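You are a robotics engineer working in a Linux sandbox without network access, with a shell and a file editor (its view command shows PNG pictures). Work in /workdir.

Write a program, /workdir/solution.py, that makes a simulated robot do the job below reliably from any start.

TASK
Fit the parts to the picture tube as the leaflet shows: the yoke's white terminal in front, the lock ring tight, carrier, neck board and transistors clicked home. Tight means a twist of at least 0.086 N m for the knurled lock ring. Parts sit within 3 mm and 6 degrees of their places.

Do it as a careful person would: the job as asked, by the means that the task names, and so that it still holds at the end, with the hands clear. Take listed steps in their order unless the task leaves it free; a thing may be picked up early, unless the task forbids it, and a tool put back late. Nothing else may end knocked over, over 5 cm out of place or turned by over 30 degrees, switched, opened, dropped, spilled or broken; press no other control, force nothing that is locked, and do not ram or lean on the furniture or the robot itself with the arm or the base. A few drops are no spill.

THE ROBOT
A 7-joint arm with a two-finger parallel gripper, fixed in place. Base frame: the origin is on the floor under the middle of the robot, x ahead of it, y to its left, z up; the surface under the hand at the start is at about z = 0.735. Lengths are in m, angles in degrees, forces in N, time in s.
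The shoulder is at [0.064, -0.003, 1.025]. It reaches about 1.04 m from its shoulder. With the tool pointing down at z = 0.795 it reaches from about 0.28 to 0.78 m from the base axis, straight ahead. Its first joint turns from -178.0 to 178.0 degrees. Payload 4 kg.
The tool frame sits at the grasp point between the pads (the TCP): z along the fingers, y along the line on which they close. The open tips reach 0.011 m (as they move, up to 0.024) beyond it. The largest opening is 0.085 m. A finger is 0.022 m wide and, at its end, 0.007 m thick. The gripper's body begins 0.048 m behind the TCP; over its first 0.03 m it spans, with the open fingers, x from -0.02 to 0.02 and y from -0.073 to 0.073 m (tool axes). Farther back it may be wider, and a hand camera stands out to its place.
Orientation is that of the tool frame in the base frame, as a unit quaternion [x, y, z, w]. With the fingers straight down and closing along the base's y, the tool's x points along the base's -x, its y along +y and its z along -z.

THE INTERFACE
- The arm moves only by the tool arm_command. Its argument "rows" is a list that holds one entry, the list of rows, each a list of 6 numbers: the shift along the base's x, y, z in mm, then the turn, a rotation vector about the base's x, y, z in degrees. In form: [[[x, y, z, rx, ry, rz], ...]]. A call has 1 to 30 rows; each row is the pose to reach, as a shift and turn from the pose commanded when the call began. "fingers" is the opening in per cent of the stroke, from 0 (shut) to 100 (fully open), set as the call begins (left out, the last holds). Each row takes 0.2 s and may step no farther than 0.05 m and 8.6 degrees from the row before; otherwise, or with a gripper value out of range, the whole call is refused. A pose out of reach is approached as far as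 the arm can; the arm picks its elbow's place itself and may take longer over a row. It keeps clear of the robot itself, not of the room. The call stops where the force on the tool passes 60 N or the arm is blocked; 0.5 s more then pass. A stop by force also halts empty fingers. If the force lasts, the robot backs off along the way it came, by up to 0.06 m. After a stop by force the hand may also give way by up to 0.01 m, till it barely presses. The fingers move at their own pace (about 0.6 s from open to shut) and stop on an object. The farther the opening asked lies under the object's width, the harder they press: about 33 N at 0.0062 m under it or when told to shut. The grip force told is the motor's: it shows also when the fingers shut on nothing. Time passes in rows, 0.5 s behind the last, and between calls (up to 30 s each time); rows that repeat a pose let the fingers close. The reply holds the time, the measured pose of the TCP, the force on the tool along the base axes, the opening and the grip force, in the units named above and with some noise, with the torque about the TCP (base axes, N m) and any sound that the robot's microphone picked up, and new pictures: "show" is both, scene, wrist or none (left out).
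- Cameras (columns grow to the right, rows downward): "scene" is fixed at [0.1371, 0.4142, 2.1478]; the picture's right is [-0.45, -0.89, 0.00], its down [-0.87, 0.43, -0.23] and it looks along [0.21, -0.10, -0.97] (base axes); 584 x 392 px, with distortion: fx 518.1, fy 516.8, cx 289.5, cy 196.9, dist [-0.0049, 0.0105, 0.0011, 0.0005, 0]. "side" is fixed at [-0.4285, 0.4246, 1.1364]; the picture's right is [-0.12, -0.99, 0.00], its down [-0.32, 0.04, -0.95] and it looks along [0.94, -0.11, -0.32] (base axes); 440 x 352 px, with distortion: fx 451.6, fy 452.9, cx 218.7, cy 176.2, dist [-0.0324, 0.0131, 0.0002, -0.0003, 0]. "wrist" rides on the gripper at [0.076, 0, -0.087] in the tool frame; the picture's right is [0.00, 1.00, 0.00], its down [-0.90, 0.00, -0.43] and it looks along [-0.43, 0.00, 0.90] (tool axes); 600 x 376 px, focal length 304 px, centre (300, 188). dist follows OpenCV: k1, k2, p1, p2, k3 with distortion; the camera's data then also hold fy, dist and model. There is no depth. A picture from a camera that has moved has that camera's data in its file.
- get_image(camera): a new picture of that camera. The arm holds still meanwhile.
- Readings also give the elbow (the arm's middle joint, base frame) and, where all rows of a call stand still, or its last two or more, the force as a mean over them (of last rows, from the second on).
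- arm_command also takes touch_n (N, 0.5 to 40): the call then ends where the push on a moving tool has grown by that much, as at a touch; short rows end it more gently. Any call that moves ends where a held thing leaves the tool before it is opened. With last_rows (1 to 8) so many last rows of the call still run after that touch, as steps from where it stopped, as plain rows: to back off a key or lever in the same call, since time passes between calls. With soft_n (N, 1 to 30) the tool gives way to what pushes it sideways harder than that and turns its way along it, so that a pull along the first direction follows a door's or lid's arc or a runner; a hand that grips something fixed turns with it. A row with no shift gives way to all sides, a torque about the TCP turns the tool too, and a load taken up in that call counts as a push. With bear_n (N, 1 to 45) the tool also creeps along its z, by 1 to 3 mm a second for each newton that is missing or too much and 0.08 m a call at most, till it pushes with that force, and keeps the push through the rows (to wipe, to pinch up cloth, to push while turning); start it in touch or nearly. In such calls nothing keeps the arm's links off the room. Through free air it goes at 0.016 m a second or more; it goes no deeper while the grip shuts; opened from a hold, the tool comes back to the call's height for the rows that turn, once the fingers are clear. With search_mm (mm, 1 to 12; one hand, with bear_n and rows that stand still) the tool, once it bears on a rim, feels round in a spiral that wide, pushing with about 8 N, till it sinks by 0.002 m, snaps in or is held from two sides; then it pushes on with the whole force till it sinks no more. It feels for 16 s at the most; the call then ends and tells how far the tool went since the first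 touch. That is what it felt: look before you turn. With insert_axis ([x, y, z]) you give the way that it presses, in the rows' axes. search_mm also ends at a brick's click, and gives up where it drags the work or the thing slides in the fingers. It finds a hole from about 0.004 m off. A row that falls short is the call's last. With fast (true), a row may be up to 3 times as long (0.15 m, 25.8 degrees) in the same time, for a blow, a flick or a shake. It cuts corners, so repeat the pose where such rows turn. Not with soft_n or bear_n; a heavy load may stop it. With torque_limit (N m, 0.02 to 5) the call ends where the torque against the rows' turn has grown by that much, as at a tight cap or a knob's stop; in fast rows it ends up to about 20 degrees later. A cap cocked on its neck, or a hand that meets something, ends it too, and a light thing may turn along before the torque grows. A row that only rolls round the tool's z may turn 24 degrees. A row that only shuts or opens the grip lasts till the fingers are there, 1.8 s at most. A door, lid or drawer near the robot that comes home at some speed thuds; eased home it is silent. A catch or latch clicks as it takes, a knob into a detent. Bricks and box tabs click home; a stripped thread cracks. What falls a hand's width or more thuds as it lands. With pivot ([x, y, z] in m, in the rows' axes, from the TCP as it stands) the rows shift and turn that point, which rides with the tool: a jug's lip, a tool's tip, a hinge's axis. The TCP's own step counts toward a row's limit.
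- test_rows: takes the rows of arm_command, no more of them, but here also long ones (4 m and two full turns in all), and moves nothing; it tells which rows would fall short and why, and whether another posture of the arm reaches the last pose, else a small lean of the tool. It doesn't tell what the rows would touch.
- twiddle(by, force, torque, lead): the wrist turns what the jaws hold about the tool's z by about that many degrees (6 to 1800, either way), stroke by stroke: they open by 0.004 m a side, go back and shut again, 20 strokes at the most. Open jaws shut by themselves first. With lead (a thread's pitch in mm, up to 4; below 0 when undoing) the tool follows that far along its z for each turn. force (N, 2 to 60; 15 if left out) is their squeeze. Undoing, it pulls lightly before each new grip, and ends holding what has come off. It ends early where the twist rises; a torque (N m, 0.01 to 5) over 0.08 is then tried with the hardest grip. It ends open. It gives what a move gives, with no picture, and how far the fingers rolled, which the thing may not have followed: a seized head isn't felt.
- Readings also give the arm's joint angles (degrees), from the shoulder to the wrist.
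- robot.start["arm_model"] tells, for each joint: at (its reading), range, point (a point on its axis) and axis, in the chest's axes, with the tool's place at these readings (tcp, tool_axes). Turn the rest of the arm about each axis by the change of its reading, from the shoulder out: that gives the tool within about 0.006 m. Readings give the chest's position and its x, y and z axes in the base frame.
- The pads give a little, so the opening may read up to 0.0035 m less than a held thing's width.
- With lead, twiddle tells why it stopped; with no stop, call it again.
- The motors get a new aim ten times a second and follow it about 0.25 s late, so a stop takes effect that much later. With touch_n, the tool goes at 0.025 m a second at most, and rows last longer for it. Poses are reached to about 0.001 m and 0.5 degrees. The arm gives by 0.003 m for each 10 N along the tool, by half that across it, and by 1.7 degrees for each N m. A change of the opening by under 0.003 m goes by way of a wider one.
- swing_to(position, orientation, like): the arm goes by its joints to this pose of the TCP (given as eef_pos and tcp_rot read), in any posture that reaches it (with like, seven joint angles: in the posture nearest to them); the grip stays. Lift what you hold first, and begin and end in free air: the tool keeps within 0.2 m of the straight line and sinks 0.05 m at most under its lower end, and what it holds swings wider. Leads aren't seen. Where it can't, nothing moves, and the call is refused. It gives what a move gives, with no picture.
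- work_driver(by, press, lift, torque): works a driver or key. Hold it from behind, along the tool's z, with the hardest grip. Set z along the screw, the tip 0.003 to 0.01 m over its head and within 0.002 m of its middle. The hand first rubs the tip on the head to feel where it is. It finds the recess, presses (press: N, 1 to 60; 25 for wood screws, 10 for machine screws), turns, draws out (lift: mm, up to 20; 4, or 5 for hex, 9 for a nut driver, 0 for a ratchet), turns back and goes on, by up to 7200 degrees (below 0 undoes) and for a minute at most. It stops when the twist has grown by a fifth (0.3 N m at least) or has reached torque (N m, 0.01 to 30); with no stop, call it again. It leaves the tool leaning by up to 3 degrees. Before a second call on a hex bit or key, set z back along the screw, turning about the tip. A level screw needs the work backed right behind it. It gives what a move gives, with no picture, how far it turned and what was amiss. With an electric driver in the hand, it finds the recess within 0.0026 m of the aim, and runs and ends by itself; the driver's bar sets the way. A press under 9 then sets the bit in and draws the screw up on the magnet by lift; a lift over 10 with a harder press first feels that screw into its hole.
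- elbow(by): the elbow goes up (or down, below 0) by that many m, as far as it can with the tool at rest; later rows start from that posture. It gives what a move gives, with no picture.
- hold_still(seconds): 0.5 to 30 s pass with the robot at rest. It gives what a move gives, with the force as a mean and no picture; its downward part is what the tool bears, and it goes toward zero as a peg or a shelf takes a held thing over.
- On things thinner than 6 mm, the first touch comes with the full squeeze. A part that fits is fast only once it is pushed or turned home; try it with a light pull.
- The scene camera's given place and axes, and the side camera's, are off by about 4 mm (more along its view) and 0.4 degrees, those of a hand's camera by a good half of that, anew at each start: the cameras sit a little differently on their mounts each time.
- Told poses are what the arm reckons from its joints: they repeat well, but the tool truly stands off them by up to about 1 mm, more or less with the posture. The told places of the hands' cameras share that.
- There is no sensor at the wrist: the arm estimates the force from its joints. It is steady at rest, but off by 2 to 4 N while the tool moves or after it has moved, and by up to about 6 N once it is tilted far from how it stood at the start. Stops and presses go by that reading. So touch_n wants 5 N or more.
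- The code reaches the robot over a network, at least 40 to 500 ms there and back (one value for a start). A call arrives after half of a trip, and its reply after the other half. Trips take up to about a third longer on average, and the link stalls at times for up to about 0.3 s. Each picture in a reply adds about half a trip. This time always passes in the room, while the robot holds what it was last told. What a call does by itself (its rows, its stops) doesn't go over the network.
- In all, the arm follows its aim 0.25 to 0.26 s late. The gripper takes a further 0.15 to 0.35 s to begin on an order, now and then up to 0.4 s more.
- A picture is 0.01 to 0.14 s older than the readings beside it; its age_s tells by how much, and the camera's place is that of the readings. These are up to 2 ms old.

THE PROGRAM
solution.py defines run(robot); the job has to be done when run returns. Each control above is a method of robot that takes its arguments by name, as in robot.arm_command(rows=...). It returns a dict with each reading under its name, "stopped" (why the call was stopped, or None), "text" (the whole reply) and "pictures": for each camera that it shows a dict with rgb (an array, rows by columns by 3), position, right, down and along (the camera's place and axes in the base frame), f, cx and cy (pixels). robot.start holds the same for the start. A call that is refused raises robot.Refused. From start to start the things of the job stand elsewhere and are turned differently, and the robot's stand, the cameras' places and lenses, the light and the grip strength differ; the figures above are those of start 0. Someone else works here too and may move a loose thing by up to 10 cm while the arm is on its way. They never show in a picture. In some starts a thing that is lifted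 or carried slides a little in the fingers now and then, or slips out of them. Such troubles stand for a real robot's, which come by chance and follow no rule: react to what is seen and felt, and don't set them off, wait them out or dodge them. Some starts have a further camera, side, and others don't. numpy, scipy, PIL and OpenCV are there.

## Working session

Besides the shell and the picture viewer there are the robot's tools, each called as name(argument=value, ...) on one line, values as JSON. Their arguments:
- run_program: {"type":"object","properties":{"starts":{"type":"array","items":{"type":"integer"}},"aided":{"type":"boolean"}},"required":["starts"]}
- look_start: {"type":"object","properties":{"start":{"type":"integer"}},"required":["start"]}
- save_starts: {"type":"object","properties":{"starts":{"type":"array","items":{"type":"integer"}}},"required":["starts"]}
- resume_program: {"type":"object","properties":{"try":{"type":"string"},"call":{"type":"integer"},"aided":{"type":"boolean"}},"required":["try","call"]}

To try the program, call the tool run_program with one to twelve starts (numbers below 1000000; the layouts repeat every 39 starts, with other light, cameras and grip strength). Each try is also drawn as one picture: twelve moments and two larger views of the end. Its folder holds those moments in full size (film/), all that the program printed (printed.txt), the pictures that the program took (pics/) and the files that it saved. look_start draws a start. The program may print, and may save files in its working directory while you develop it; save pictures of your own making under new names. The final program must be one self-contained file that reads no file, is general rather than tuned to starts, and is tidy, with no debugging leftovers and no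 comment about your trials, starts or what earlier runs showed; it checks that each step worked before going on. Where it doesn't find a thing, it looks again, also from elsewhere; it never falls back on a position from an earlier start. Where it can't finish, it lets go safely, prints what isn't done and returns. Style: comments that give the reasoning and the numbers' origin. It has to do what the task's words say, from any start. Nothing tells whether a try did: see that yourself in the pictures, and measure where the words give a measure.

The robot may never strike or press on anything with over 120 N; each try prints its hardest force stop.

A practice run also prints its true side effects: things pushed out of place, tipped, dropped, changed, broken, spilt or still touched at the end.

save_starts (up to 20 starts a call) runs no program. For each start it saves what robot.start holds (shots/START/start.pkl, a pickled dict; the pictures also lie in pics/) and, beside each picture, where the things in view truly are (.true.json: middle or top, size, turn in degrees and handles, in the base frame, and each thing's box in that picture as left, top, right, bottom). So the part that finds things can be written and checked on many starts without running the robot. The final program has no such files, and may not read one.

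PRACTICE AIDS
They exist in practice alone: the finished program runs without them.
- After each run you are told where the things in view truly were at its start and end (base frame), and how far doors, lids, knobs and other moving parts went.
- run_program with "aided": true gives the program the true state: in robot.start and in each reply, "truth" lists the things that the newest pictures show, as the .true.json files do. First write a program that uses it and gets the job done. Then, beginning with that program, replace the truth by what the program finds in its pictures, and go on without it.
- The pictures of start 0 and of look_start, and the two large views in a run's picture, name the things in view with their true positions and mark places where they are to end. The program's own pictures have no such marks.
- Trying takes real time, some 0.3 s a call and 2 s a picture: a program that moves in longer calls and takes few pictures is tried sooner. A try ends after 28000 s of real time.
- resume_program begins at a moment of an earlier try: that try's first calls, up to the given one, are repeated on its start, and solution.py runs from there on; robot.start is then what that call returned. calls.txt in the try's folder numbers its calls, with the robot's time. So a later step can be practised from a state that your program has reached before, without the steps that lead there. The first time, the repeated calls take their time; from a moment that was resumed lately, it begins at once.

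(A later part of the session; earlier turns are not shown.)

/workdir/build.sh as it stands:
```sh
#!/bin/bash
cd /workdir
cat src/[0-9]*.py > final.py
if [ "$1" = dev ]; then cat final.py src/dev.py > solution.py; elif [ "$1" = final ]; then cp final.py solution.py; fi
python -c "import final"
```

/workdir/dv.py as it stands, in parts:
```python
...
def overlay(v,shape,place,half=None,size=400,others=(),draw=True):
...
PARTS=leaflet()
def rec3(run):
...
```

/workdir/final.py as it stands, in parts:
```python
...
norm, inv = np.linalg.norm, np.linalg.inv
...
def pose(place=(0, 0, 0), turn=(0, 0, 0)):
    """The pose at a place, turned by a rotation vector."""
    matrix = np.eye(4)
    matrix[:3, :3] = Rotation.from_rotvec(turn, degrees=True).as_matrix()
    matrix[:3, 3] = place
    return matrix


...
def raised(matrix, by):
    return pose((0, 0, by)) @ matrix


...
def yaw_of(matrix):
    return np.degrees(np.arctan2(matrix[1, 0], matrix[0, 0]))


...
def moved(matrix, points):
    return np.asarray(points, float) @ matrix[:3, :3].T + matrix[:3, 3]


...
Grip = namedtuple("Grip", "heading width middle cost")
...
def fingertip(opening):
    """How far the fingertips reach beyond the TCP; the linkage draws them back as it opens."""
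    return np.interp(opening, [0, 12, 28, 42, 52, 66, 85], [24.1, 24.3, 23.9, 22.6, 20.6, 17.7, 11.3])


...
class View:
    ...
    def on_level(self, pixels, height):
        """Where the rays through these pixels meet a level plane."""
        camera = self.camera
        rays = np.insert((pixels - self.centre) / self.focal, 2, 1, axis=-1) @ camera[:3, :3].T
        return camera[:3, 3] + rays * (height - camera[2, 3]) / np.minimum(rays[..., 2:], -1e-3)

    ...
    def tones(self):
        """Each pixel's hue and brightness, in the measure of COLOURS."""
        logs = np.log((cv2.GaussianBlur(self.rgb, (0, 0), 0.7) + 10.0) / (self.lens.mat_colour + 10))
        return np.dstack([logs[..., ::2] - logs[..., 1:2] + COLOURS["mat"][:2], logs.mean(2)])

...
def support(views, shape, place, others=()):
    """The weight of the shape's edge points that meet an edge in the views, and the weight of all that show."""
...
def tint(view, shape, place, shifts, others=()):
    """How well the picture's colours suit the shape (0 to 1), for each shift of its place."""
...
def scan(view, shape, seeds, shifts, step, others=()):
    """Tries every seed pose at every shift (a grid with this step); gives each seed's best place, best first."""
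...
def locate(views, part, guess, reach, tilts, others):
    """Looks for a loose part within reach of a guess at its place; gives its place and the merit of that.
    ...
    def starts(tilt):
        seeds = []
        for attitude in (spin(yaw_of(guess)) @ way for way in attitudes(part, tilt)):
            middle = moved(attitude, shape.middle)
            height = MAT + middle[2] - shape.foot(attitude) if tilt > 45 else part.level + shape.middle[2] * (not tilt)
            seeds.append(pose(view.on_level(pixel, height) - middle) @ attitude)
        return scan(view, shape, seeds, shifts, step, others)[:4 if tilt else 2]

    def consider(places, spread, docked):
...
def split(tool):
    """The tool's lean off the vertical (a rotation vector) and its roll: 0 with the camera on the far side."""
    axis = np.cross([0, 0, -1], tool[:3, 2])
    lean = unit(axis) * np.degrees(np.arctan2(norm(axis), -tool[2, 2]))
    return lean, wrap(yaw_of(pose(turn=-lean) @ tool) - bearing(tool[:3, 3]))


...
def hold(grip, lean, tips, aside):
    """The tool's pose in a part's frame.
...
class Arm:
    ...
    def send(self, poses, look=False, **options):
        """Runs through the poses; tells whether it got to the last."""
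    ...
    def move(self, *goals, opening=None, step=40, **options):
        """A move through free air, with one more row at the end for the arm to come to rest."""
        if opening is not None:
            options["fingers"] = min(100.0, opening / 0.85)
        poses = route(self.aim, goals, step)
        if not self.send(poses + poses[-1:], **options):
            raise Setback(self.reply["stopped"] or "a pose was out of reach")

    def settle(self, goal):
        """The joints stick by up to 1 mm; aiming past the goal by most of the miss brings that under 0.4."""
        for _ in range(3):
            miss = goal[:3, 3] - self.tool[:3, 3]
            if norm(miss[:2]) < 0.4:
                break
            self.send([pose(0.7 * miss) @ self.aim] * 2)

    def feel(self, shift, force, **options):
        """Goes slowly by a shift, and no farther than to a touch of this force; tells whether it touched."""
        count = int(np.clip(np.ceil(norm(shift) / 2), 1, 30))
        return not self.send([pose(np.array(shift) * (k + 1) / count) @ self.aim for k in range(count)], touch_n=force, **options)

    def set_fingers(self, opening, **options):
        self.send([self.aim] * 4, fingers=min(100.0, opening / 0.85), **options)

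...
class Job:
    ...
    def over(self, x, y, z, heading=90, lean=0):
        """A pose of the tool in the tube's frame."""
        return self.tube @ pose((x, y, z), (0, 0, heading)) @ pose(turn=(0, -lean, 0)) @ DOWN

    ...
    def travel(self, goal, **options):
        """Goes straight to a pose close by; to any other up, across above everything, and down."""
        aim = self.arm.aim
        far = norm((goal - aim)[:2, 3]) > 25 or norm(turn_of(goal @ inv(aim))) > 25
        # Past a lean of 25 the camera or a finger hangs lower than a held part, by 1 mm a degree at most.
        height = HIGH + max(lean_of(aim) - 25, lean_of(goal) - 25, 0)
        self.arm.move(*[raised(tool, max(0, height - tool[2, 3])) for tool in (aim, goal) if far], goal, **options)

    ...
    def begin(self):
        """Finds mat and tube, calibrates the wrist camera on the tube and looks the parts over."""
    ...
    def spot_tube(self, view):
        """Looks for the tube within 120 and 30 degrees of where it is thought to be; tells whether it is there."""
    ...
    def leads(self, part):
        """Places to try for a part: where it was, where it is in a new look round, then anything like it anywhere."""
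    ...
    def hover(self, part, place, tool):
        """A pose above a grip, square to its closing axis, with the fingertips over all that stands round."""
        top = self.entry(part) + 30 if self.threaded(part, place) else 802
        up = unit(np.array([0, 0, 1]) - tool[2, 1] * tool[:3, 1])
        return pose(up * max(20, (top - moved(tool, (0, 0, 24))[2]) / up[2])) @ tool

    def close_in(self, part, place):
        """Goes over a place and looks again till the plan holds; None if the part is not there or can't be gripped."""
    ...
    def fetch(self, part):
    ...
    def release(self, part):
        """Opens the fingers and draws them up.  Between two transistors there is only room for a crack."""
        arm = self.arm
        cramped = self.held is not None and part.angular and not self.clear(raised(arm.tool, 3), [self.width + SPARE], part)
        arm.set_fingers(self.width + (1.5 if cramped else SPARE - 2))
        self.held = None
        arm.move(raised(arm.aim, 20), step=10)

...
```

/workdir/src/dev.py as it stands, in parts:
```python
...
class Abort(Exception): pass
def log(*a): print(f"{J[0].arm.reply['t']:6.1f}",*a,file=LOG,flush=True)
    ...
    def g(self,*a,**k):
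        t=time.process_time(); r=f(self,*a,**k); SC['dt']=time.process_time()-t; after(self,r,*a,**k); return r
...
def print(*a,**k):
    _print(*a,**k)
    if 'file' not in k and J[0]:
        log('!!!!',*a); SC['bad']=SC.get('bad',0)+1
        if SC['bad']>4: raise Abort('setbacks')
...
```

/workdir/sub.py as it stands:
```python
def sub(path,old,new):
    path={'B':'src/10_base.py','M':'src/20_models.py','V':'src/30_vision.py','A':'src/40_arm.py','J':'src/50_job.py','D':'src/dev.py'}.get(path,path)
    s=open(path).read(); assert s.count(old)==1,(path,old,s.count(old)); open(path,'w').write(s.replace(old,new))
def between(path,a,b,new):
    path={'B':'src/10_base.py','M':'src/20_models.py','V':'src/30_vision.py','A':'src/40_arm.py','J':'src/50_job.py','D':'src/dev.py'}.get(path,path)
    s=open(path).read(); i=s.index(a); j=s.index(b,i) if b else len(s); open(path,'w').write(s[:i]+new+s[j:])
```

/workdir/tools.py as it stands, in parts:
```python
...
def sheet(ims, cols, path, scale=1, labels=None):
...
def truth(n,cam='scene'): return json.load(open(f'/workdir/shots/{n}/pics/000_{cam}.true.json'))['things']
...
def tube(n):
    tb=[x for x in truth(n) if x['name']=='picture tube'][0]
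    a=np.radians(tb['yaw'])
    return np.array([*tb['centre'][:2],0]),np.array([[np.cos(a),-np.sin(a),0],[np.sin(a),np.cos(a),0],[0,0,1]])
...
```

```bash
cd /workdir; cat > t28.py <<'EOF'
from dv import *
for run in ('018_start62','018_start74'):
    for v in rec3(run):
        j=Job.__new__(Job); j.fitted=[]; j.tube=v.tube; import final
        S=[]; bf=best_fit
        def spy(*a): r=bf(*a); S.append(round(float(r[1]),2)); return r
        final.best_fit=spy; ok=j.spot_tube(v); final.best_fit=bf
        print(run,ok,S,j.tube[:3,3],yaw_of(j.tube), v.truth and v.truth[0]['centre'])
EOF
python t28.py; cat > tmp/exp.py <<'EOF'

def _exp(robot):
    job=Job(robot); job.begin(); arm=job.arm
    part=job.parts[1]; grip=[g for g in part.grips if g.width==34]
    for head,lean,tips,aside in [(0,0,7.5,0),(0,0,6.5,0),(0,20,1.5,-3),(36,20,1.5,-3),(-36,20,1.5,-3),(0,20,1.5,-6),(0,30,1.5,0),(0,30,1.5,6),(48,10,1.5,0),(-48,10,1.5,0),(0,0,8.5,0)]:
        job.close_in(part,job.places[part]); place=job.places[part]
        opts=[place@hold(Grip(head+h,34,0,0),lean,tips,aside) for h in (0,180)]
        tool=min(filter(reachable,opts),key=lambda t:abs(split(t)[1]),default=None)
        if tool is None: log('unreachable'); continue
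        above=job.hover(part,place,tool); job.travel(above,opening=46); arm.settle(above); arm.feel((tool-above)[:3,3],8)
        dz=(arm.tool-tool)[:3,3]; arm.set_fingers(0); w0=arm.opening
        try:
            arm.move(raised(arm.aim,20),step=5); w1=arm.opening
            arm.move(raised(arm.aim,60)); arm.move(raised(arm.aim,-60)); w2=arm.opening
            arm.feel((0,0,-19.5),8)
        except Setback as e: w1=w2=None
        log('EXP',(head,lean,tips,aside),'overlap',round(10-tips-(11-aside)*np.sin(np.radians(lean)),1),'miss',dz,w0,w1,w2)
        job.width=34; job.release(part)
_run=_exp
EOF
cat final.py src/dev.py tmp/exp.py > solution.py
```

```text
018_start62 True [0.72] [506.85 -68.53  -0.  ] -90.069992463895 [0.507, -0.07, 0.848]
018_start62 True [0.73] [506.72 -68.41  -0.  ] -90.2872971529356 [0.507, -0.07, 0.848]
018_start62 True [0.64] [506.5  -68.68  -0.  ] -90.25114782906235 [0.507, -0.07, 0.848]
018_start74 True [0.77] [443.93 413.48  -0.  ] -45.110985026628576 [0.443, 0.415, 0.848]
018_start74 True [0.77] [443.95 413.61  -0.  ] -44.53689535450314 [0.443, 0.415, 0.848]
018_start74 True [0.79] [443.67 413.05  -0.  ] -44.97290502652106 [0.443, 0.415, 0.848]
```

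run_program(starts=[0], aided=true)

```text
start 0: the program ran to its end; ended at 371 s after 143 calls; force stops 0; side effects: none; picture: runs/020_start0/film.png
truly, at the start (base frame, m): picture tube middle [0.476, 0.302, 0.848], turned -46.0 degrees; deflection yoke middle [0.549, 0.114, 0.769], turned -81.0 degrees; yoke clamp middle [0.688, 0.216, 0.751], turned 152.0 degrees; black magnet ring middle [0.284, 0.548, 0.765], turned -46.0 degrees; black magnet ring middle [0.269, 0.435, 0.765], turned -46.0 degrees; white spacer ring middle [0.171, 0.535, 0.765], turned -46.0 degrees; red magnet ring middle [0.382, 0.448, 0.765], turned -46.0 degrees; red magnet ring middle [0.22, 0.485, 0.765], turned -46.0 degrees; white spacer ring middle [0.333, 0.498, 0.765], turned -46.0 degrees; blue magnet ring middle [0.318, 0.385, 0.765], turned -46.0 degrees; blue magnet ring middle [0.236, 0.598, 0.765], turned -46.0 degrees; ring carrier middle [0.621, 0.069, 0.767], turned -46.0 degrees; knurled lock ring middle [0.696, 0.142, 0.751], turned -46.0 degrees; neck board middle [0.764, 0.073, 0.757], turned -46.0 degrees; red gun transistor middle [0.709, 0.019, 0.765], turned -46.0 degrees; green gun transistor middle [0.655, -0.034, 0.765], turned -46.0 degrees
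truly, at the end (base frame, m): picture tube middle [0.476, 0.302, 0.848], turned -46.0 degrees; deflection yoke middle [0.549, 0.114, 0.769], turned -81.0 degrees; yoke clamp middle [0.689, 0.212, 0.751], turned 135.0 degrees; black magnet ring middle [0.284, 0.548, 0.765], turned -46.0 degrees; black magnet ring middle [0.269, 0.435, 0.765], turned -46.0 degrees; white spacer ring middle [0.171, 0.535, 0.765], turned -46.0 degrees; red magnet ring middle [0.382, 0.448, 0.765], turned -46.0 degrees; red magnet ring middle [0.22, 0.485, 0.765], turned -46.0 degrees; white spacer ring middle [0.333, 0.498, 0.765], turned -46.0 degrees; blue magnet ring middle [0.318, 0.385, 0.765], turned -46.0 degrees; blue magnet ring middle [0.236, 0.598, 0.765], turned -46.0 degrees; ring carrier middle [0.621, 0.069, 0.767], turned -46.0 degrees; knurled lock ring middle [0.696, 0.142, 0.751], turned -46.0 degrees; neck board middle [0.764, 0.073, 0.757], turned -46.0 degrees; red gun transistor middle [0.709, 0.019, 0.765], turned -46.0 degrees; green gun transistor middle [0.655, -0.034, 0.765], turned -46.0 degrees
```

```bash
cd /workdir; grep -E "EXP|STOP|unreach|end;" runs/020_start0/log.txt | cut -c1-170
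```

```text
  67.0      > STOP row 3: the held thing left the tool; the commanded pose is  w 0.0 F [1.1, -3.0, 0.2] at [212.4  91.2 780.7]
  67.0 EXP (0, 0, 7.5, 0) overlap 2.5 miss [ 0.1  0.5 -0.5] 0.0 None None
  90.2 EXP (0, 0, 6.5, 0) overlap 3.5 miss [ 0.  -0.  -0.3] 32.5 32.5 32.5
 113.5 EXP (0, 20, 1.5, -3) overlap 3.7 miss [ 0.  -0.1  0.4] 32.5 32.5 32.5
 141.9 EXP (36, 20, 1.5, -3) overlap 3.7 miss [-0.2 -0.1 -0.6] 32.5 32.5 32.5
 175.1 EXP (-36, 20, 1.5, -3) overlap 3.7 miss [-0.  -0.6  0.4] 32.5 32.5 32.5
 208.0      > STOP row 3: the held thing left the tool; the commanded pose is  w 0.0 F [1.0, -0.5, 3.1] at [204.5  89.8 823.9]
 208.0 EXP (0, 20, 1.5, -6) overlap 2.7 miss [ 0.   0.4 -0.7] 32.5 None None
 235.9 EXP (0, 30, 1.5, 0) overlap 3.0 miss [ 0.1 -0.7  0.1] 32.5 32.5 32.5
 265.9 EXP (0, 30, 1.5, 6) overlap 6.0 miss [-0.5  0.5 -0.1] 32.5 32.5 32.5
 296.1 EXP (48, 10, 1.5, 0) overlap 6.6 miss [-0.2 -0.4 -0.4] 33.6 33.6 33.6
 331.4 EXP (-48, 10, 1.5, 0) overlap 6.6 miss [0.2 0.2 0.1] 33.099999999999994 33.099999999999994 33.099999999999994
 367.6 EXP (0, 0, 8.5, 0) overlap 1.5 miss [-0.1 -0.3 -1.1] 32.5 32.5 32.5
 370.6 end; real 181
```

```bash
cd /workdir; for r in runs/017_* runs/018_* runs/019_start69; do echo "$r: $(sed -n '/== yoke/,/== clamp/p' $r/log.txt | grep -E 'plan|fetched|in_hand|STOP|heard|release' | head -6 | sed -E 's/ +/ /g; s/inpart.*//; s/J \[.*//; s/ERR.*//; s/the held thing left the tool; the commanded pose is/LEFT/; s/^ ?[0-9.]+ //; s/in_hand#[0-9]+ True change//; s/F \[[^]]*\]//' | tr '\n' ';' | cut -c1-260)"; done
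```

```text
runs/017_start0: plan w46 lean 0 roll -1 ;plan w46 lean 0 roll -3 ;fetched w 46.1 ; [ 0.1 1.4 -0.3] y-0.0 t0.2 [0.68, 0.68] ; [ 0.2 -0.4 0.1] y0.0 t0.3 [0.68, 0.68] ;release at [-0.3 0.7 8.8] y-0.1 t0.3 ;
runs/017_start10: plan w46 lean 0 roll -6 ;plan w46 lean 0 roll -6 ;fetched w 46.0 ; [ 1.4 -0.3 5.1] y7.0 t0.9 [0.34, 0.66] ; [-0.2 -0. -0. ] y-0.0 t0.1 [0.68, 0.68] ; [ 0.5 -0.3 0.2] y-0.0 t0.4 [0.66, 0.67] ;
runs/017_start25: plan w46 lean 0 roll -12 ;plan w46 lean 0 roll -14 ;fetched w 46.0 ; [-0.1 0.9 -0.5] y-0.0 t0.0 [0.63, 0.64] ; [ 0.5 -0. 0.1] y0.0 t0.9 [0.6, 0.61] ;release at [0.1 0.7 9.5] y-0.3 t0.9 ;
runs/017_start27: plan w46 lean 0 roll -11 ;plan w46 lean 0 roll -31 ;plan w46 lean 0 roll -31 ;> STOP row 6: LEFT w 0.0  at [169.5 6.3 823.7];release at [169.9 6.6 -71.3] y-49.3 t0.1 ;plan w46 lean 0 roll -31 ;
runs/018_start43: plan w46 lean 0 roll -20 ;plan w46 lean 0 roll -22 ;fetched w 45.8 ; [ 1.1 -0.2 -0.3] y-0.0 t0.5 [0.51, 0.5] ; [ 0. 0.4 -0.2] y-0.0 t0.5 [0.55, 0.56] ;release at [-0.4 -0.7 8.7] y-0.3 t0.7 ;
runs/018_start45: plan w46 lean 0 roll -7 ;plan w46 lean 0 roll -9 ;fetched w 46.0 ; [ 0.4 0.3 -0.5] y0.0 t0.2 [0.68, 0.69] ; [-0.3 0.2 0.1] y0.0 t0.3 [0.7, 0.7] ;release at [0.1 0.9 9. ] y-0.4 t0.2 ;
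runs/018_start55: plan w46 lean 0 roll -7 ;plan w46 lean 0 roll -9 ;fetched w 46.0 ; [ 2.3 -1. 5.6] y6.0 t1.3 [0.38, 0.66] ; [ 0. -0.6 -0.2] y-0.0 t0.1 [0.64, 0.64] ; [0.6 0.4 0.2] y-0.0 t0.8 [0.61, 0.61] ;
runs/018_start58: plan w46 lean 0 roll -7 ;plan w46 lean 0 roll -9 ;fetched w 46.0 ; [-0.1 -1.1 -0.3] y-0.0 t0.1 [0.56, 0.57] ; [ 0.4 0.1 -0.2] y0.0 t0.1 [0.57, 0.57] ; [ 0. -0. 0.1] y-0.0 t0.5 [0.56, 0.56] ;
runs/018_start62: 
runs/018_start67: plan w46 lean 0 roll -8 ;plan w46 lean 0 roll -10 ;fetched w 46.1 ; [ 0. 1.6 -0.5] y0.0 t0.2 [0.64, 0.65] ; [ 0.4 -0.3 -0.1] y0.0 t0.8 [0.62, 0.62] ;release at [0.1 1.1 8.7] y-0.1 t0.8 ;
runs/018_start69: plan w46 lean 0 roll -2 ;plan w46 lean 0 roll -5 ;fetched w 46.0 ; [ 0.5 -0.9 -0.3] y0.0 t0.3 [0.68, 0.68] ; [0.8 0.3 0. ] y-0.0 t0.5 [0.63, 0.63] ;release at [0.2 1.1 8.6] y0.2 t0.8 ;
runs/018_start72: plan w46 lean 0 roll -0 ;plan w46 lean 0 roll -1 ;fetched w 45.9 ; [ 0.3 -0.6 -0.4] y1.0 t0.4 [0.68, 0.68] ; [1. 0.1 0.2] y0.0 t0.8 [0.69, 0.69] ;release at [-0.1 0.9 8.6] y-0.0 t0.7 ;
runs/018_start73: plan w46 lean 0 roll -2 ;plan w46 lean 0 roll -4 ;fetched w 46.0 ; [ 0.7 -0.1 -0.4] y-0.0 t0.2 [0.7, 0.7] ; [ 0.2 -0.5 0.2] y-0.0 t0.4 [0.66, 0.67] ;release at [ 0.3 0.6 10.1] y-0.2 t0.6 ;
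runs/018_start74: 
runs/018_start75: plan w46 lean 0 roll 3 ;plan w46 lean 0 roll 1 ;fetched w 46.0 ; [ 0.3 -0.5 -0.5] y0.0 t0.3 [0.65, 0.65] ; [0.2 0.4 0.1] y-0.0 t0.1 [0.63, 0.64] ;release at [0.6 0.8 9.7] y-0.3 t0.5 ;
runs/018_start77: plan w46 lean 0 roll -9 ;plan w46 lean 0 roll -11 ;fetched w 45.9 ; [-0.1 0.1 -0.3] y-0.0 t0.2 [0.71, 0.72] ; [ 0.4 -0.2 0.3] y-0.0 t0.2 [0.67, 0.68] ;release at [-0.1 0.8 7.9] y-0.3 t0.1 ;
runs/019_start69: plan c3 w46 lean 0 roll -2 ;plan c0 w46 lean 0 roll -5 ;fetched w 46.0 ; [ 0.4 -0.8 -0.4] y0.0 t0.0 [0.65, 0.65] ; [0.4 0.3 0.2] y0.0 t0.4 [0.62, 0.63] ;release at [0. 0.3 9. ] y-0.3 t0.4 ;
```

```bash
cd /workdir; cat > tmp/exp.py <<'EOF'

def _exp(robot):
    job=Job(robot); job.begin(); arm=job.arm
    part=job.parts[1]; grip=[g for g in part.grips if g.width==34]
    arm.set_fingers(31); log('EXP air',arm.opening,arm.reply['finger_force'])
    for head,lean,tips,aside,under in [(0,0,7.5,0,3),(0,0,8,0,3),(0,0,8.5,0,3),(0,0,9,0,3),(0,20,1.5,-6,3),(0,0,8,0,2),(0,0,8,0,4),(0,0,8,0,5),(0,0,7.5,0,8)]:
        job.close_in(part,job.places[part]); place=job.places[part]
        opts=[place@hold(Grip(head+h,34,0,0),lean,tips,aside) for h in (0,180)]
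        tool=min(filter(reachable,opts),key=lambda t:abs(split(t)[1]),default=None)
        if tool is None: log('unreachable'); continue
        above=job.hover(part,place,tool); job.travel(above,opening=46); arm.settle(above); arm.feel((tool-above)[:3,3],8)
        dz=(arm.tool-tool)[:3,3]; arm.set_fingers(34-under); w0=(arm.opening,arm.reply['finger_force'])
        try:
            arm.move(raised(arm.aim,20),step=5); w1=(arm.opening,arm.reply['finger_force'])
            arm.move(raised(arm.aim,160)); arm.move(raised(arm.aim,-160)); w2=(arm.opening,arm.reply['finger_force'])
            arm.feel((0,0,-19.5),8)
        except Setback as e: w1=w2=None
        log('EXP',(head,lean,tips,aside,under),'overlap',round(10-tips-(11-aside)*np.sin(np.radians(lean))-dz[2],1),w0,w1,w2)
        job.width=34; job.release(part)
_run=_exp
EOF
cat final.py src/dev.py tmp/exp.py > solution.py
```

```text
(no output)
```

run_program(starts=[0])

```text
start 0: the program crashed; ended at 59 s after 12 calls; force stops 0; side effects: none; picture: runs/021_start0/film.png
truly, at the start (base frame, m): picture tube middle [0.476, 0.302, 0.848], turned -46.0 degrees; deflection yoke middle [0.549, 0.114, 0.769], turned -81.0 degrees; yoke clamp middle [0.688, 0.216, 0.751], turned 152.0 degrees; black magnet ring middle [0.284, 0.548, 0.765], turned -46.0 degrees; black magnet ring middle [0.269, 0.435, 0.765], turned -46.0 degrees; white spacer ring middle [0.171, 0.535, 0.765], turned -46.0 degrees; red magnet ring middle [0.382, 0.448, 0.765], turned -46.0 degrees; red magnet ring middle [0.22, 0.485, 0.765], turned -46.0 degrees; white spacer ring middle [0.333, 0.498, 0.765], turned -46.0 degrees; blue magnet ring middle [0.318, 0.385, 0.765], turned -46.0 degrees;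 blue magnet ring middle [0.236, 0.598, 0.765], turned -46.0 degrees; ring carrier middle [0.621, 0.069, 0.767], turned -46.0 degrees; knurled lock ring middle [0.696, 0.142, 0.751], turned -46.0 degrees; neck board middle [0.764, 0.073, 0.757], turned -46.0 degrees; red gun transistor middle [0.709, 0.019, 0.765], turned -46.0 degrees; green gun transistor middle [0.655, -0.034, 0.765], turned -46.0 degrees
truly, at the end (base frame, m): picture tube middle [0.476, 0.302, 0.848], turned -46.0 degrees; deflection yoke middle [0.549, 0.114, 0.769], turned -81.0 degrees; yoke clamp middle [0.664, 0.254, 0.751], turned 140.0 degrees; black magnet ring middle [0.284, 0.548, 0.765], turned -46.0 degrees; black magnet ring middle [0.269, 0.435, 0.765], turned -46.0 degrees; white spacer ring middle [0.171, 0.535, 0.765], turned -46.0 degrees; red magnet ring middle [0.382, 0.448, 0.765], turned -46.0 degrees; red magnet ring middle [0.22, 0.485, 0.765], turned -46.0 degrees; white spacer ring middle [0.333, 0.498, 0.765], turned -46.0 degrees; blue magnet ring middle [0.318, 0.385, 0.765], turned -46.0 degrees; blue magnet ring middle [0.236, 0.598, 0.765], turned -46.0 degrees; ring carrier middle [0.621, 0.069, 0.767], turned -46.0 degrees; knurled lock ring middle [0.696, 0.142, 0.751], turned -46.0 degrees; neck board middle [0.764, 0.073, 0.757], turned -46.0 degrees; red gun transistor middle [0.709, 0.019, 0.765], turned -46.0 degrees; green gun transistor middle [0.655, -0.034, 0.765], turned -46.0 degrees
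Traceback (most recent call last):
  File "solution.py", line 1613, in run
    try: _run(robot)
         ~~~~^^^^^^^
  File "solution.py", line 1624, in _exp
    job.close_in(part,job.places[part]); place=job.places[part]
                                               ~~~~~~~~~~^^^^^^
KeyError: Part(name='clamp', shape=<<run_path>.Shape object at 0x7f873761de10>, seat=(0, 0, 884), period=360, grips=[Grip(heading=0, width=34, middle=0, cost=0.0), Grip(heading=12, width=34, middle=0, cost=3.0), Grip(heading=-12, width=34, middle=0, cost=3.0), Grip(heading=24, width=34, middle=0, cost=6.0), Grip(heading=-24, width=34, middle=0, cost=6.0), Grip(heading=36, width=34, middle=0, cost=9.0), Grip(heading=-36, width=34, middle=0, cost=9.0), Grip(heading=48, width=34, middle=0, cost=12.0), Grip(heading=-48, width=34, middle=0, cost=12.0), Grip(heading=180, width=34, middle=0, cost=0.0), Grip(heading=192, width=34, middle=0, cost=3.0), Grip(heading=168, width=34, middle=0, cost=3.0), Grip(heading=204, width=34, middle=0, cost=6.0), Grip(heading=156, width=34, middle=0, cost=6.0), Grip(heading=216, width=34, middle=0, cost=9.0), Grip(heading=144, width=34, middle=0, cost=9.0), Grip(heading=228, width=34, middle=0, cost=12.0), Grip(heading=132, width=34, middle=0, cost=12.0), Grip(heading=90, width=40.8, middle=3.4, cost=25.0), Grip(heading=270, width=40.8, middle=3.4, cost=25.0)], tips=(1.5, 3.5, 5.5), level=746, holder=None, clicks=False, angular=False, thread=0)
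```

```bash
cd /workdir; grep -E "EXP|STOP|unreach|end;" runs/021_start0/log.txt | cut -c1-170
```

```text
  51.6 EXP air 31.6 0.0
  58.4 end; real 35
```

```bash
cd /workdir; cat runs/021_start0/log.txt | cut -c1-170; cat > t26.py <<'EOF'
from dv import *
V=rec3('021_start0')
sheet([V[-1].rgb],1,'tmp/a.png')
EOF
python t26.py
```

```text
   8.3   swing J [36 29  0 63  0 88  8]
  39.9 stock: missing [] 9s
  39.9 begun: mat [ -0.9 -56.6   0. ] y-0.0 t0.0 leaflet [ 30.  253.6 735. ] y3.0 t0.0
  51.6 EXP air 31.6 0.0
  51.6   plan c5 w34 lean 0 roll -46 inpart [-0.  -0.  24.8] y180.0 t0.0 0.1s
  58.4   locate#8 1 10 [219.6  86.7 746. ] y-161.5 t0.0 0.01 [0.01, 0.02, 0.06] 
  58.4   locate#8 1 50 [187.9  97.  746.4] y-167.5 t0.3 0.22 [0.18, 0.19, 0.3, 0.32, 0.3, 0.3] 
  58.4 end; real 35
```

View /workdir/tmp/a.png

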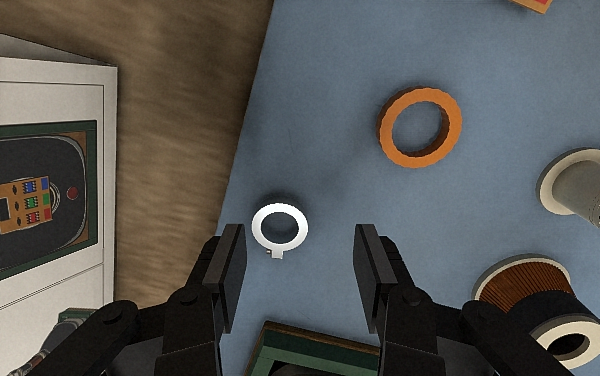

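```bash
cd /workdir; cat > t26.py <<'EOF'
from dv import *
import final
V=rec3('021_start0'); v=V[-1]; p=PARTS[1]
print(moved(inv(v.tube),v.on_level(np.array([280.,226]),756)))
bf=best_fit; ims=[]
def spy(views,shape,starts,*a):
    r=bf(views,shape,starts,*a); print([moved(inv(v.tube),s[:3,3]).round() for s in starts],moved(inv(v.tube),r[0][:3,3]),yaw_of(r[0]),r[1],support(views,shape,r[0]),tint(v,shape,r[0],np.zeros((1,3)))); ims.append(overlay(v,shape,r[0],size=300)); return r
final.best_fit=spy
locate([v],p,v.tube@pose((212,91,746)),50,[30],v.scenery)
sheet(ims[:4],4,'tmp/a.png')
print(v.tones[226,256],v.lens.mat_colour)
EOF
python t26.py
```

```text
[188.97  96.99 755.98]
[array([191.,  98., 746.])] [190.84  97.73 745.93] -45.53766892540647 0.09730737030731462 (np.float64(39.5897597793191), np.float64(147.87772921252608)) [0.19]
[array([212.,  91., 746.]), array([191.,  98., 746.])] [190.31  97.67 744.84] -45.540762933431374 0.10594590420772317 (np.float64(41.81849043579012), np.float64(147.17105542960275)) [0.2]
[array([179.,  97., 742.]), array([181.,  96., 742.]), array([181.,  95., 742.]), array([181.,  94., 742.])] [179.36  96.09 741.67] 67.20035317469599 0.29049722242956477 (np.float64(55.13042026990296), np.float64(137.52610976072938)) [0.45]
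[array([179.,  96., 742.])] [180.2   95.96 744.62] 151.00272090949264 0.3071602790077286 (np.float64(67.66845907939062), np.float64(150.31093502505087)) [0.42]
[-0.03  0.05  0.37] [127. 144. 157.]
```

View /workdir/tmp/a.png

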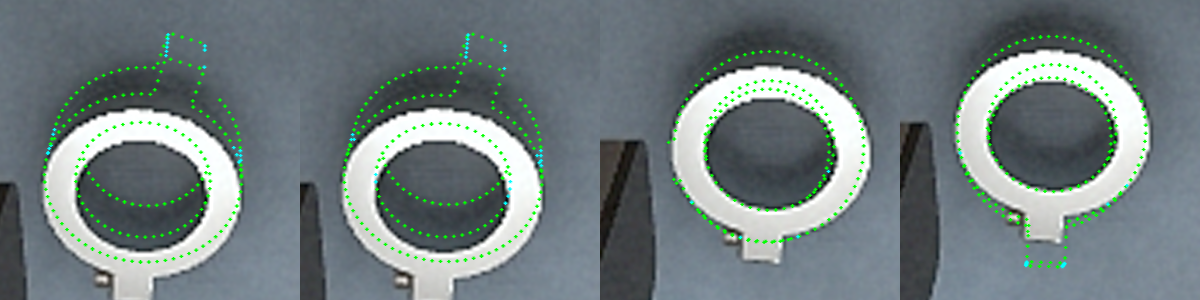

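```bash
cd /workdir; cat > tmp/e.py <<'EOF'
from sub import *
sub('V','''        return scan(view, shape, seeds, shifts, step, others)[:4 if tilt else 2]
''','''        rough = scan(view, shape, seeds, shifts, step, others)[:4 if tilt else 2]
        return scan(view, shape, rough, shifts / 5, step / 5, others) if reach > 15 else rough
''')
sub('tmp/exp.py','job.close_in(part,job.places[part]); place','next(filter(None,(job.close_in(part,p) for p in job.leads(part)))); place')
EOF
PYTHONPATH=. python tmp/e.py; ./build.sh; python t26.py; cat final.py src/dev.py tmp/exp.py > solution.py
```

```text
[188.97  96.99 755.98]
[array([187.,  97., 746.])] [187.68  97.04 746.03] -45.53766376152348 0.3303193637087348 (np.float64(91.35728979280822), np.float64(146.85825590099532)) [0.31]
[array([188.,  97., 746.])] [187.74  97.03 746.08] 146.46237570155068 0.32860715671487056 (np.float64(99.05006235658497), np.float64(148.51866982779825)) [0.28]
[array([181.,  96., 735.])] [179.84  94.87 735.07] 146.4623337880721 0.19168630266079786 (np.float64(53.20136929555201), np.float64(147.8437024897122)) [0.31]
[array([212.,  91., 746.]), array([188.,  97., 746.])] [187.85  97.02 746.29] 146.462154321034 0.3238755989439667 (np.float64(97.65268133982951), np.float64(148.65570821578663)) [0.28]
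[array([188.,  97., 746.])] [187.84  97.01 746.28] 146.4620634197718 0.32746449542735506 (np.float64(98.2147604524398), np.float64(147.97253159156955)) [0.28]
[array([179.,  95., 742.]), array([179.,  96., 742.]), array([179.,  98., 742.]), array([183.,  93., 742.])] [176.14  94.08 736.62] 71.52271881896955 0.27909498530652566 (np.float64(61.960889221322276), np.float64(139.27730085413057)) [0.38]
[array([176.,  94., 737.])] [175.13  93.83 735.17] 70.6388883762436 0.29459453153846626 (np.float64(65.82930659849363), np.float64(139.83485960065127)) [0.38]
[-0.03  0.05  0.37] [127. 144. 157.]
```

run_program(starts=[0], aided=true)

```text
start 0: the program ran to its end; ended at 281 s after 120 calls; force stops 0; side effects: none; picture: runs/022_start0/film.png
truly, at the start (base frame, m): picture tube middle [0.476, 0.302, 0.848], turned -46.0 degrees; deflection yoke middle [0.549, 0.114, 0.769], turned -81.0 degrees; yoke clamp middle [0.688, 0.216, 0.751], turned 152.0 degrees; black magnet ring middle [0.284, 0.548, 0.765], turned -46.0 degrees; black magnet ring middle [0.269, 0.435, 0.765], turned -46.0 degrees; white spacer ring middle [0.171, 0.535, 0.765], turned -46.0 degrees; red magnet ring middle [0.382, 0.448, 0.765], turned -46.0 degrees; red magnet ring middle [0.22, 0.485, 0.765], turned -46.0 degrees; white spacer ring middle [0.333, 0.498, 0.765], turned -46.0 degrees; blue magnet ring middle [0.318, 0.385, 0.765], turned -46.0 degrees; blue magnet ring middle [0.236, 0.598, 0.765], turned -46.0 degrees; ring carrier middle [0.621, 0.069, 0.767], turned -46.0 degrees; knurled lock ring middle [0.696, 0.142, 0.751], turned -46.0 degrees; neck board middle [0.764, 0.073, 0.757], turned -46.0 degrees; red gun transistor middle [0.709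, 0.019, 0.765], turned -46.0 degrees; green gun transistor middle [0.655, -0.034, 0.765], turned -46.0 degrees
truly, at the end (base frame, m): picture tube middle [0.476, 0.302, 0.848], turned -46.0 degrees; deflection yoke middle [0.549, 0.114, 0.769], turned -81.0 degrees; yoke clamp middle [0.691, 0.22, 0.751], turned 153.0 degrees; black magnet ring middle [0.284, 0.548, 0.765], turned -46.0 degrees; black magnet ring middle [0.269, 0.435, 0.765], turned -46.0 degrees; white spacer ring middle [0.171, 0.535, 0.765], turned -46.0 degrees; red magnet ring middle [0.382, 0.448, 0.765], turned -46.0 degrees; red magnet ring middle [0.22, 0.485, 0.765], turned -46.0 degrees; white spacer ring middle [0.333, 0.498, 0.765], turned -46.0 degrees; blue magnet ring middle [0.318, 0.385, 0.765], turned -46.0 degrees; blue magnet ring middle [0.236, 0.598, 0.765], turned -46.0 degrees; ring carrier middle [0.621, 0.069, 0.767], turned -46.0 degrees; knurled lock ring middle [0.696, 0.142, 0.751], turned -46.0 degrees; neck board middle [0.764, 0.073, 0.757], turned -46.0 degrees; red gun transistor middle [0.709, 0.019, 0.765], turned -46.0 degrees; green gun transistor middle [0.655, -0.034, 0.765], turned -46.0 degrees
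```

```bash
cd /workdir; grep -E "EXP|STOP|unreach|end;" runs/022_start0/log.txt | cut -c1-170
```

```text
  52.7 EXP air 31.6 0.1
  77.4 EXP (0, 0, 7.5, 0, 3) overlap 2.1 (32.5, 4.1) (32.5, 3.6) (32.5, 3.5)
 100.3 EXP (0, 0, 8, 0, 3) overlap 2.5 (31.3, 0.6) (31.3, 0.0) (31.3, 0.0)
 125.0 EXP (0, 0, 8.5, 0, 3) overlap 2.2 (31.6, 0.8) (31.3, 0.0) (31.3, 0.1)
 149.7 EXP (0, 0, 9, 0, 3) overlap 1.9 (31.3, 0.0) (31.3, 0.0) (31.3, 0.1)
 176.3 EXP (0, 20, 1.5, -6, 3) overlap 3.5 (32.5, 3.3) (32.5, 3.7) (32.5, 3.9)
 200.0 EXP (0, 0, 8, 0, 2) overlap 2.2 (32.5, 0.4) (31.9, 0.1) (31.9, 0.0)
 228.0 EXP (0, 0, 8, 0, 4) overlap 2.7 (28.7, 0.5) (44.1, 0.0) (30.4, 0.0)
 252.9 EXP (0, 0, 8, 0, 5) overlap 2.4 (28.7, 0.1) (28.400000000000002, 0.1) (28.400000000000002, 0.0)
 278.0 EXP (0, 0, 7.5, 0, 8) overlap 2.0 (26.1, 0.3) (26.1, 0.0) (26.1, 0.1)
 281.2 end; real 141
```

```bash
cd /workdir; cat > tmp/exp.py <<'EOF'

def _exp(robot):
    job=Job(robot); job.begin(); arm=job.arm
    for spot in ((0,-170),(130,-170)):
      for w in (12,34,54):
        job.travel(job.over(*spot,746+fingertip(w)+3),opening=w); out=[]
        for k in range(8):
            arm.send([raised(arm.aim,-1)]*3); out.append(f"{arm.aim[2,3]-fingertip(arm.opening)-746:.1f}/{arm.tool[2,3]-fingertip(arm.opening)-746:.1f}:{arm.reply['ft_force'][2]:.0f}")
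            if arm.reply['ft_force'][2]>10: break
        log('EXP touch',w,*out); arm.move(raised(arm.aim,15))
    part=job.parts[3]; job.fitted=job.parts[:3]
    job.fetch(part); log('EXP ring w',arm.opening,arm.reply['finger_force'])
    tool=job.over(0,-170,746+6+job.held[2,3]); job.travel(tool); arm.set_fingers(52); place=arm.tool@job.held; place=raised(place,746-place[2,3]); job.held=None
    arm.move(raised(arm.aim,30)); job.strays.add(part); job.places[part]=place
    for tips,under in [(0.8,42),(0,42),(-0.7,42),(-1.5,42),(0,4),(-0.7,4),(0,6)]:
        job.close_in(part,job.places.get(part,place)); place=job.places.get(part,place)
        opts=[place@hold(Grip(h,42,0,0),0,tips,0) for h in (90,270)]
        tool=min(filter(reachable,opts),key=lambda t:abs(split(t)[1]),default=None)
        above=job.hover(part,place,tool); job.travel(above,opening=54); arm.settle(above); arm.feel((tool-above)[:3,3],8)
        dz=(arm.tool-tool)[:3,3]; arm.set_fingers(42-under); w0=(arm.opening,arm.reply['finger_force'],arm.reply['ft_force'][2],round((arm.tool-tool)[2,3],1))
        try:
            arm.move(raised(arm.aim,20),step=5); w1=(arm.opening,arm.reply['finger_force'])
            arm.move(raised(arm.aim,160)); arm.move(raised(arm.aim,-160)); w2=(arm.opening,arm.reply['finger_force'])
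            arm.feel((0,0,-18),8)
        except Setback as e: w1=w2=None
        log('EXP',(tips,under),'miss',dz,w0,w1,w2)
        job.width=42; job.release(part)
_run=_exp
EOF
cat final.py src/dev.py tmp/exp.py > solution.py
```

```text
(no output)
```

run_program(starts=[0], aided=true)

```text
start 0: the program ran to its end; ended at 441 s after 169 calls; force stops 0; side effects: none; picture: runs/023_start0/film.png
truly, at the start (base frame, m): picture tube middle [0.476, 0.302, 0.848], turned -46.0 degrees; deflection yoke middle [0.549, 0.114, 0.769], turned -81.0 degrees; yoke clamp middle [0.688, 0.216, 0.751], turned 152.0 degrees; black magnet ring middle [0.284, 0.548, 0.765], turned -46.0 degrees; black magnet ring middle [0.269, 0.435, 0.765], turned -46.0 degrees; white spacer ring middle [0.171, 0.535, 0.765], turned -46.0 degrees; red magnet ring middle [0.382, 0.448, 0.765], turned -46.0 degrees; red magnet ring middle [0.22, 0.485, 0.765], turned -46.0 degrees; white spacer ring middle [0.333, 0.498, 0.765], turned -46.0 degrees; blue magnet ring middle [0.318, 0.385, 0.765], turned -46.0 degrees; blue magnet ring middle [0.236, 0.598, 0.765], turned -46.0 degrees; ring carrier middle [0.621, 0.069, 0.767], turned -46.0 degrees; knurled lock ring middle [0.696, 0.142, 0.751], turned -46.0 degrees; neck board middle [0.764, 0.073, 0.757], turned -46.0 degrees; red gun transistor middle [0.709, 0.019, 0.765], turned -46.0 degrees; green gun transistor middle [0.655, -0.034, 0.765], turned -46.0 degrees
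truly, at the end (base frame, m): picture tube middle [0.476, 0.302, 0.848], turned -46.0 degrees; deflection yoke middle [0.549, 0.114, 0.769], turned -81.0 degrees; yoke clamp middle [0.688, 0.216, 0.751], turned 152.0 degrees; black magnet ring middle [0.359, 0.183, 0.747], turned -42.0 degrees; black magnet ring middle [0.269, 0.435, 0.765], turned -46.0 degrees; white spacer ring middle [0.171, 0.535, 0.765], turned -46.0 degrees; red magnet ring middle [0.382, 0.448, 0.765], turned -46.0 degrees; red magnet ring middle [0.22, 0.485, 0.765], turned -46.0 degrees; white spacer ring middle [0.333, 0.498, 0.765], turned -46.0 degrees; blue magnet ring middle [0.318, 0.385, 0.765], turned -46.0 degrees; blue magnet ring middle [0.236, 0.598, 0.765], turned -46.0 degrees; ring carrier middle [0.621, 0.069, 0.767], turned -46.0 degrees; knurled lock ring middle [0.696, 0.142, 0.751], turned -46.0 degrees; neck board middle [0.764, 0.073, 0.757], turned -46.0 degrees; red gun transistor middle [0.709, 0.019, 0.765], turned -46.0 degrees; green gun transistor middle [0.655, -0.034, 0.765], turned -46.0 degrees
```

```bash
cd /workdir; grep -E "EXP|STOP|unreach|end;|locate" runs/023_start0/log.txt | cut -c1-190
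```

```text
  66.9 EXP touch 12 2.0/2.4:1 1.0/1.0:1 -0.0/0.2:1 -1.0/0.1:4 -2.0/0.1:7 -3.0/0.1:9 -4.0/0.1:12
  78.5 EXP touch 34 2.0/2.6:-1 1.0/1.5:-1 -0.0/0.5:-1 -1.0/-0.2:-1 -2.0/-0.1:1 -3.0/-0.2:4 -4.0/-0.2:7 -5.0/-0.2:9
  88.8 EXP touch 54 2.0/2.7:-1 1.0/1.6:-0 -0.0/0.4:-0 -0.9/0.0:3 -1.9/-0.1:6 -2.9/-0.1:9 -3.9/-0.1:12
 104.3 EXP touch 12 2.0/2.2:-0 1.0/1.1:-0 -0.0/0.4:-1 -1.0/0.2:2 -2.0/0.2:5 -3.0/0.2:7 -4.0/0.2:10 -5.0/0.2:12
 115.1 EXP touch 34 2.0/2.0:-0 1.0/0.8:-0 -0.0/0.1:0 -1.0/-0.1:3 -2.0/-0.1:6 -3.0/-0.1:8 -4.0/-0.2:10
 125.5 EXP touch 54 2.0/2.0:-1 1.0/1.2:-1 -0.0/-0.1:-0 -1.0/-0.2:3 -2.0/-0.2:6 -3.0/-0.2:8 -3.9/-0.2:10
 134.3   locate#8 1 10 [-310.    35.4  763.8] y-0.5 t0.0 0.68 [0.68, 0.68] ERR[ 0.4  2.6 -0.2] y-0.5 truetilt 0
 144.3 EXP ring w 42.0 33.0
 154.9   locate#9 1 10 [   3.1 -170.1  746.1] y1.2 t0.0 0.76 [0.35, 0.8, 0.8, 0.26, 0.26, 0.13] ERR[-1.2 -0.4  0.1] y0.2 truetilt 0
 162.9   locate#10 2 6 [   3.3 -170.2  745.6] y1.2 t1.2 0.72 [0.1, 0.77, 0.77, 0.1, 0.1] ERR[-1.1 -0.5 -0.4] y0.2 truetilt 0
 192.1 EXP (0.8, 42) miss [ 0.3  0.2 -0.7] (0.0, 26.7, 7.2, np.float64(2.8)) (0.0, 26.1) (0.0, 26.6)
 197.2   locate#11 1 10 [   1.7 -167.7  746.1] y1.2 t0.0 0.76 [0.35, 0.77, 0.8, 0.27, 0.24, 0.11] ERR[-1.9 -0.2  0.1] y-0.8 truetilt 0
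 205.1   locate#12 2 6 [   1.8 -168.   745.3] y1.2 t1.2 0.73 [0.1, 0.78, 0.78, 0.09, 0.11] ERR[-1.8 -0.4 -0.7] y-0.8 truetilt 0
 233.6 EXP (0, 42) miss [-0.   0.1  0.1] (42.0, 32.9, 1.0, np.float64(0.1)) (42.0, 32.6) (42.0, 33.6)
 238.8   locate#13 1 10 [   1.6 -167.6  746.2] y1.2 t0.0 0.76 [0.34, 0.77, 0.8, 0.25, 0.24, 0.15] ERR[-2.1 -0.   0.2] y-0.8 truetilt 0
 246.6   locate#14 2 6 [   1.7 -167.9  745.2] y2.2 t1.7 0.72 [0.1, 0.76, 0.77, 0.09, 0.09] ERR[-1.9 -0.4 -0.8] y0.2 truetilt 0
 273.6 EXP (-0.7, 42) miss [0.7 0.3 0. ] (42.0, 32.9, 0.8, np.float64(0.5)) (42.0, 33.0) (42.0, 32.9)
 278.7   locate#15 1 10 [   1.9 -167.6  746. ] y2.2 t0.0 0.76 [0.33, 0.76, 0.79, 0.27, 0.27, 0.12] ERR[-1.7 -0.1  0. ] y0.2 truetilt 0
 286.5   locate#16 2 6 [   1.9 -167.8  745.6] y2.2 t1.0 0.76 [0.09, 0.81, 0.81, 0.1, 0.14] ERR[-1.7 -0.2 -0.4] y0.2 truetilt 0
 315.5 EXP (-1.5, 42) miss [0.  0.6 0. ] (42.0, 31.6, 2.1, np.float64(1.4)) (42.0, 31.7) (42.0, 31.3)
 320.3   locate#17 1 10 [   1.4 -167.7  746.2] y2.2 t0.0 0.76 [0.34, 0.75, 0.81, 0.27, 0.26, 0.14] ERR[-1.5 -0.8  0.2] y-0.8 truetilt 0
 328.0   locate#18 2 6 [   1.4 -168.   745.6] y2.2 t1.0 0.75 [0.09, 0.8, 0.8, 0.1, 0.08] ERR[-1.5 -1.2 -0.4] y-0.8 truetilt 0
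 354.2 EXP (0, 4) miss [ 0.9  0.6 -0.5] (42.0, 15.4, 0.4, np.float64(-0.1)) (42.0, 16.1) (42.0, 16.0)
 359.4   locate#19 1 10 [   1.7 -167.8  746.2] y2.2 t0.0 0.75 [0.33, 0.76, 0.79, 0.26, 0.26, 0.15] ERR[-1.9 -0.3  0.2] y-0.8 truetilt 0
 367.4   locate#20 2 6 [   1.8 -168.   745.8] y2.2 t1.0 0.75 [0.09, 0.8, 0.8, 0.11, 0.12] ERR[-1.8 -0.4 -0.2] y-0.8 truetilt 0
 396.4 EXP (-0.7, 4) miss [0.3 0.1 0.1] (42.0, 15.6, -0.5, np.float64(0.5)) (42.0, 15.4) (42.0, 15.7)
 401.4   locate#21 1 10 [   1.7 -167.5  746.1] y3.2 t0.0 0.76 [0.35, 0.75, 0.81, 0.29, 0.31, 0.14] ERR[-1.2 -0.6  0.1] y0.2 truetilt 0
 409.4   locate#22 2 6 [   1.8 -167.7  745.6] y3.2 t1.1 0.76 [0.09, 0.81, 0.81, 0.1, 0.07] ERR[-1.1 -0.9 -0.4] y0.2 truetilt 0
 438.1 EXP (0, 6) miss [ 1.2 -0.  -0.4] (42.0, 25.4, 1.2, np.float64(0.0)) (42.0, 25.1) (42.0, 25.5)
 441.3 end; real 235
```

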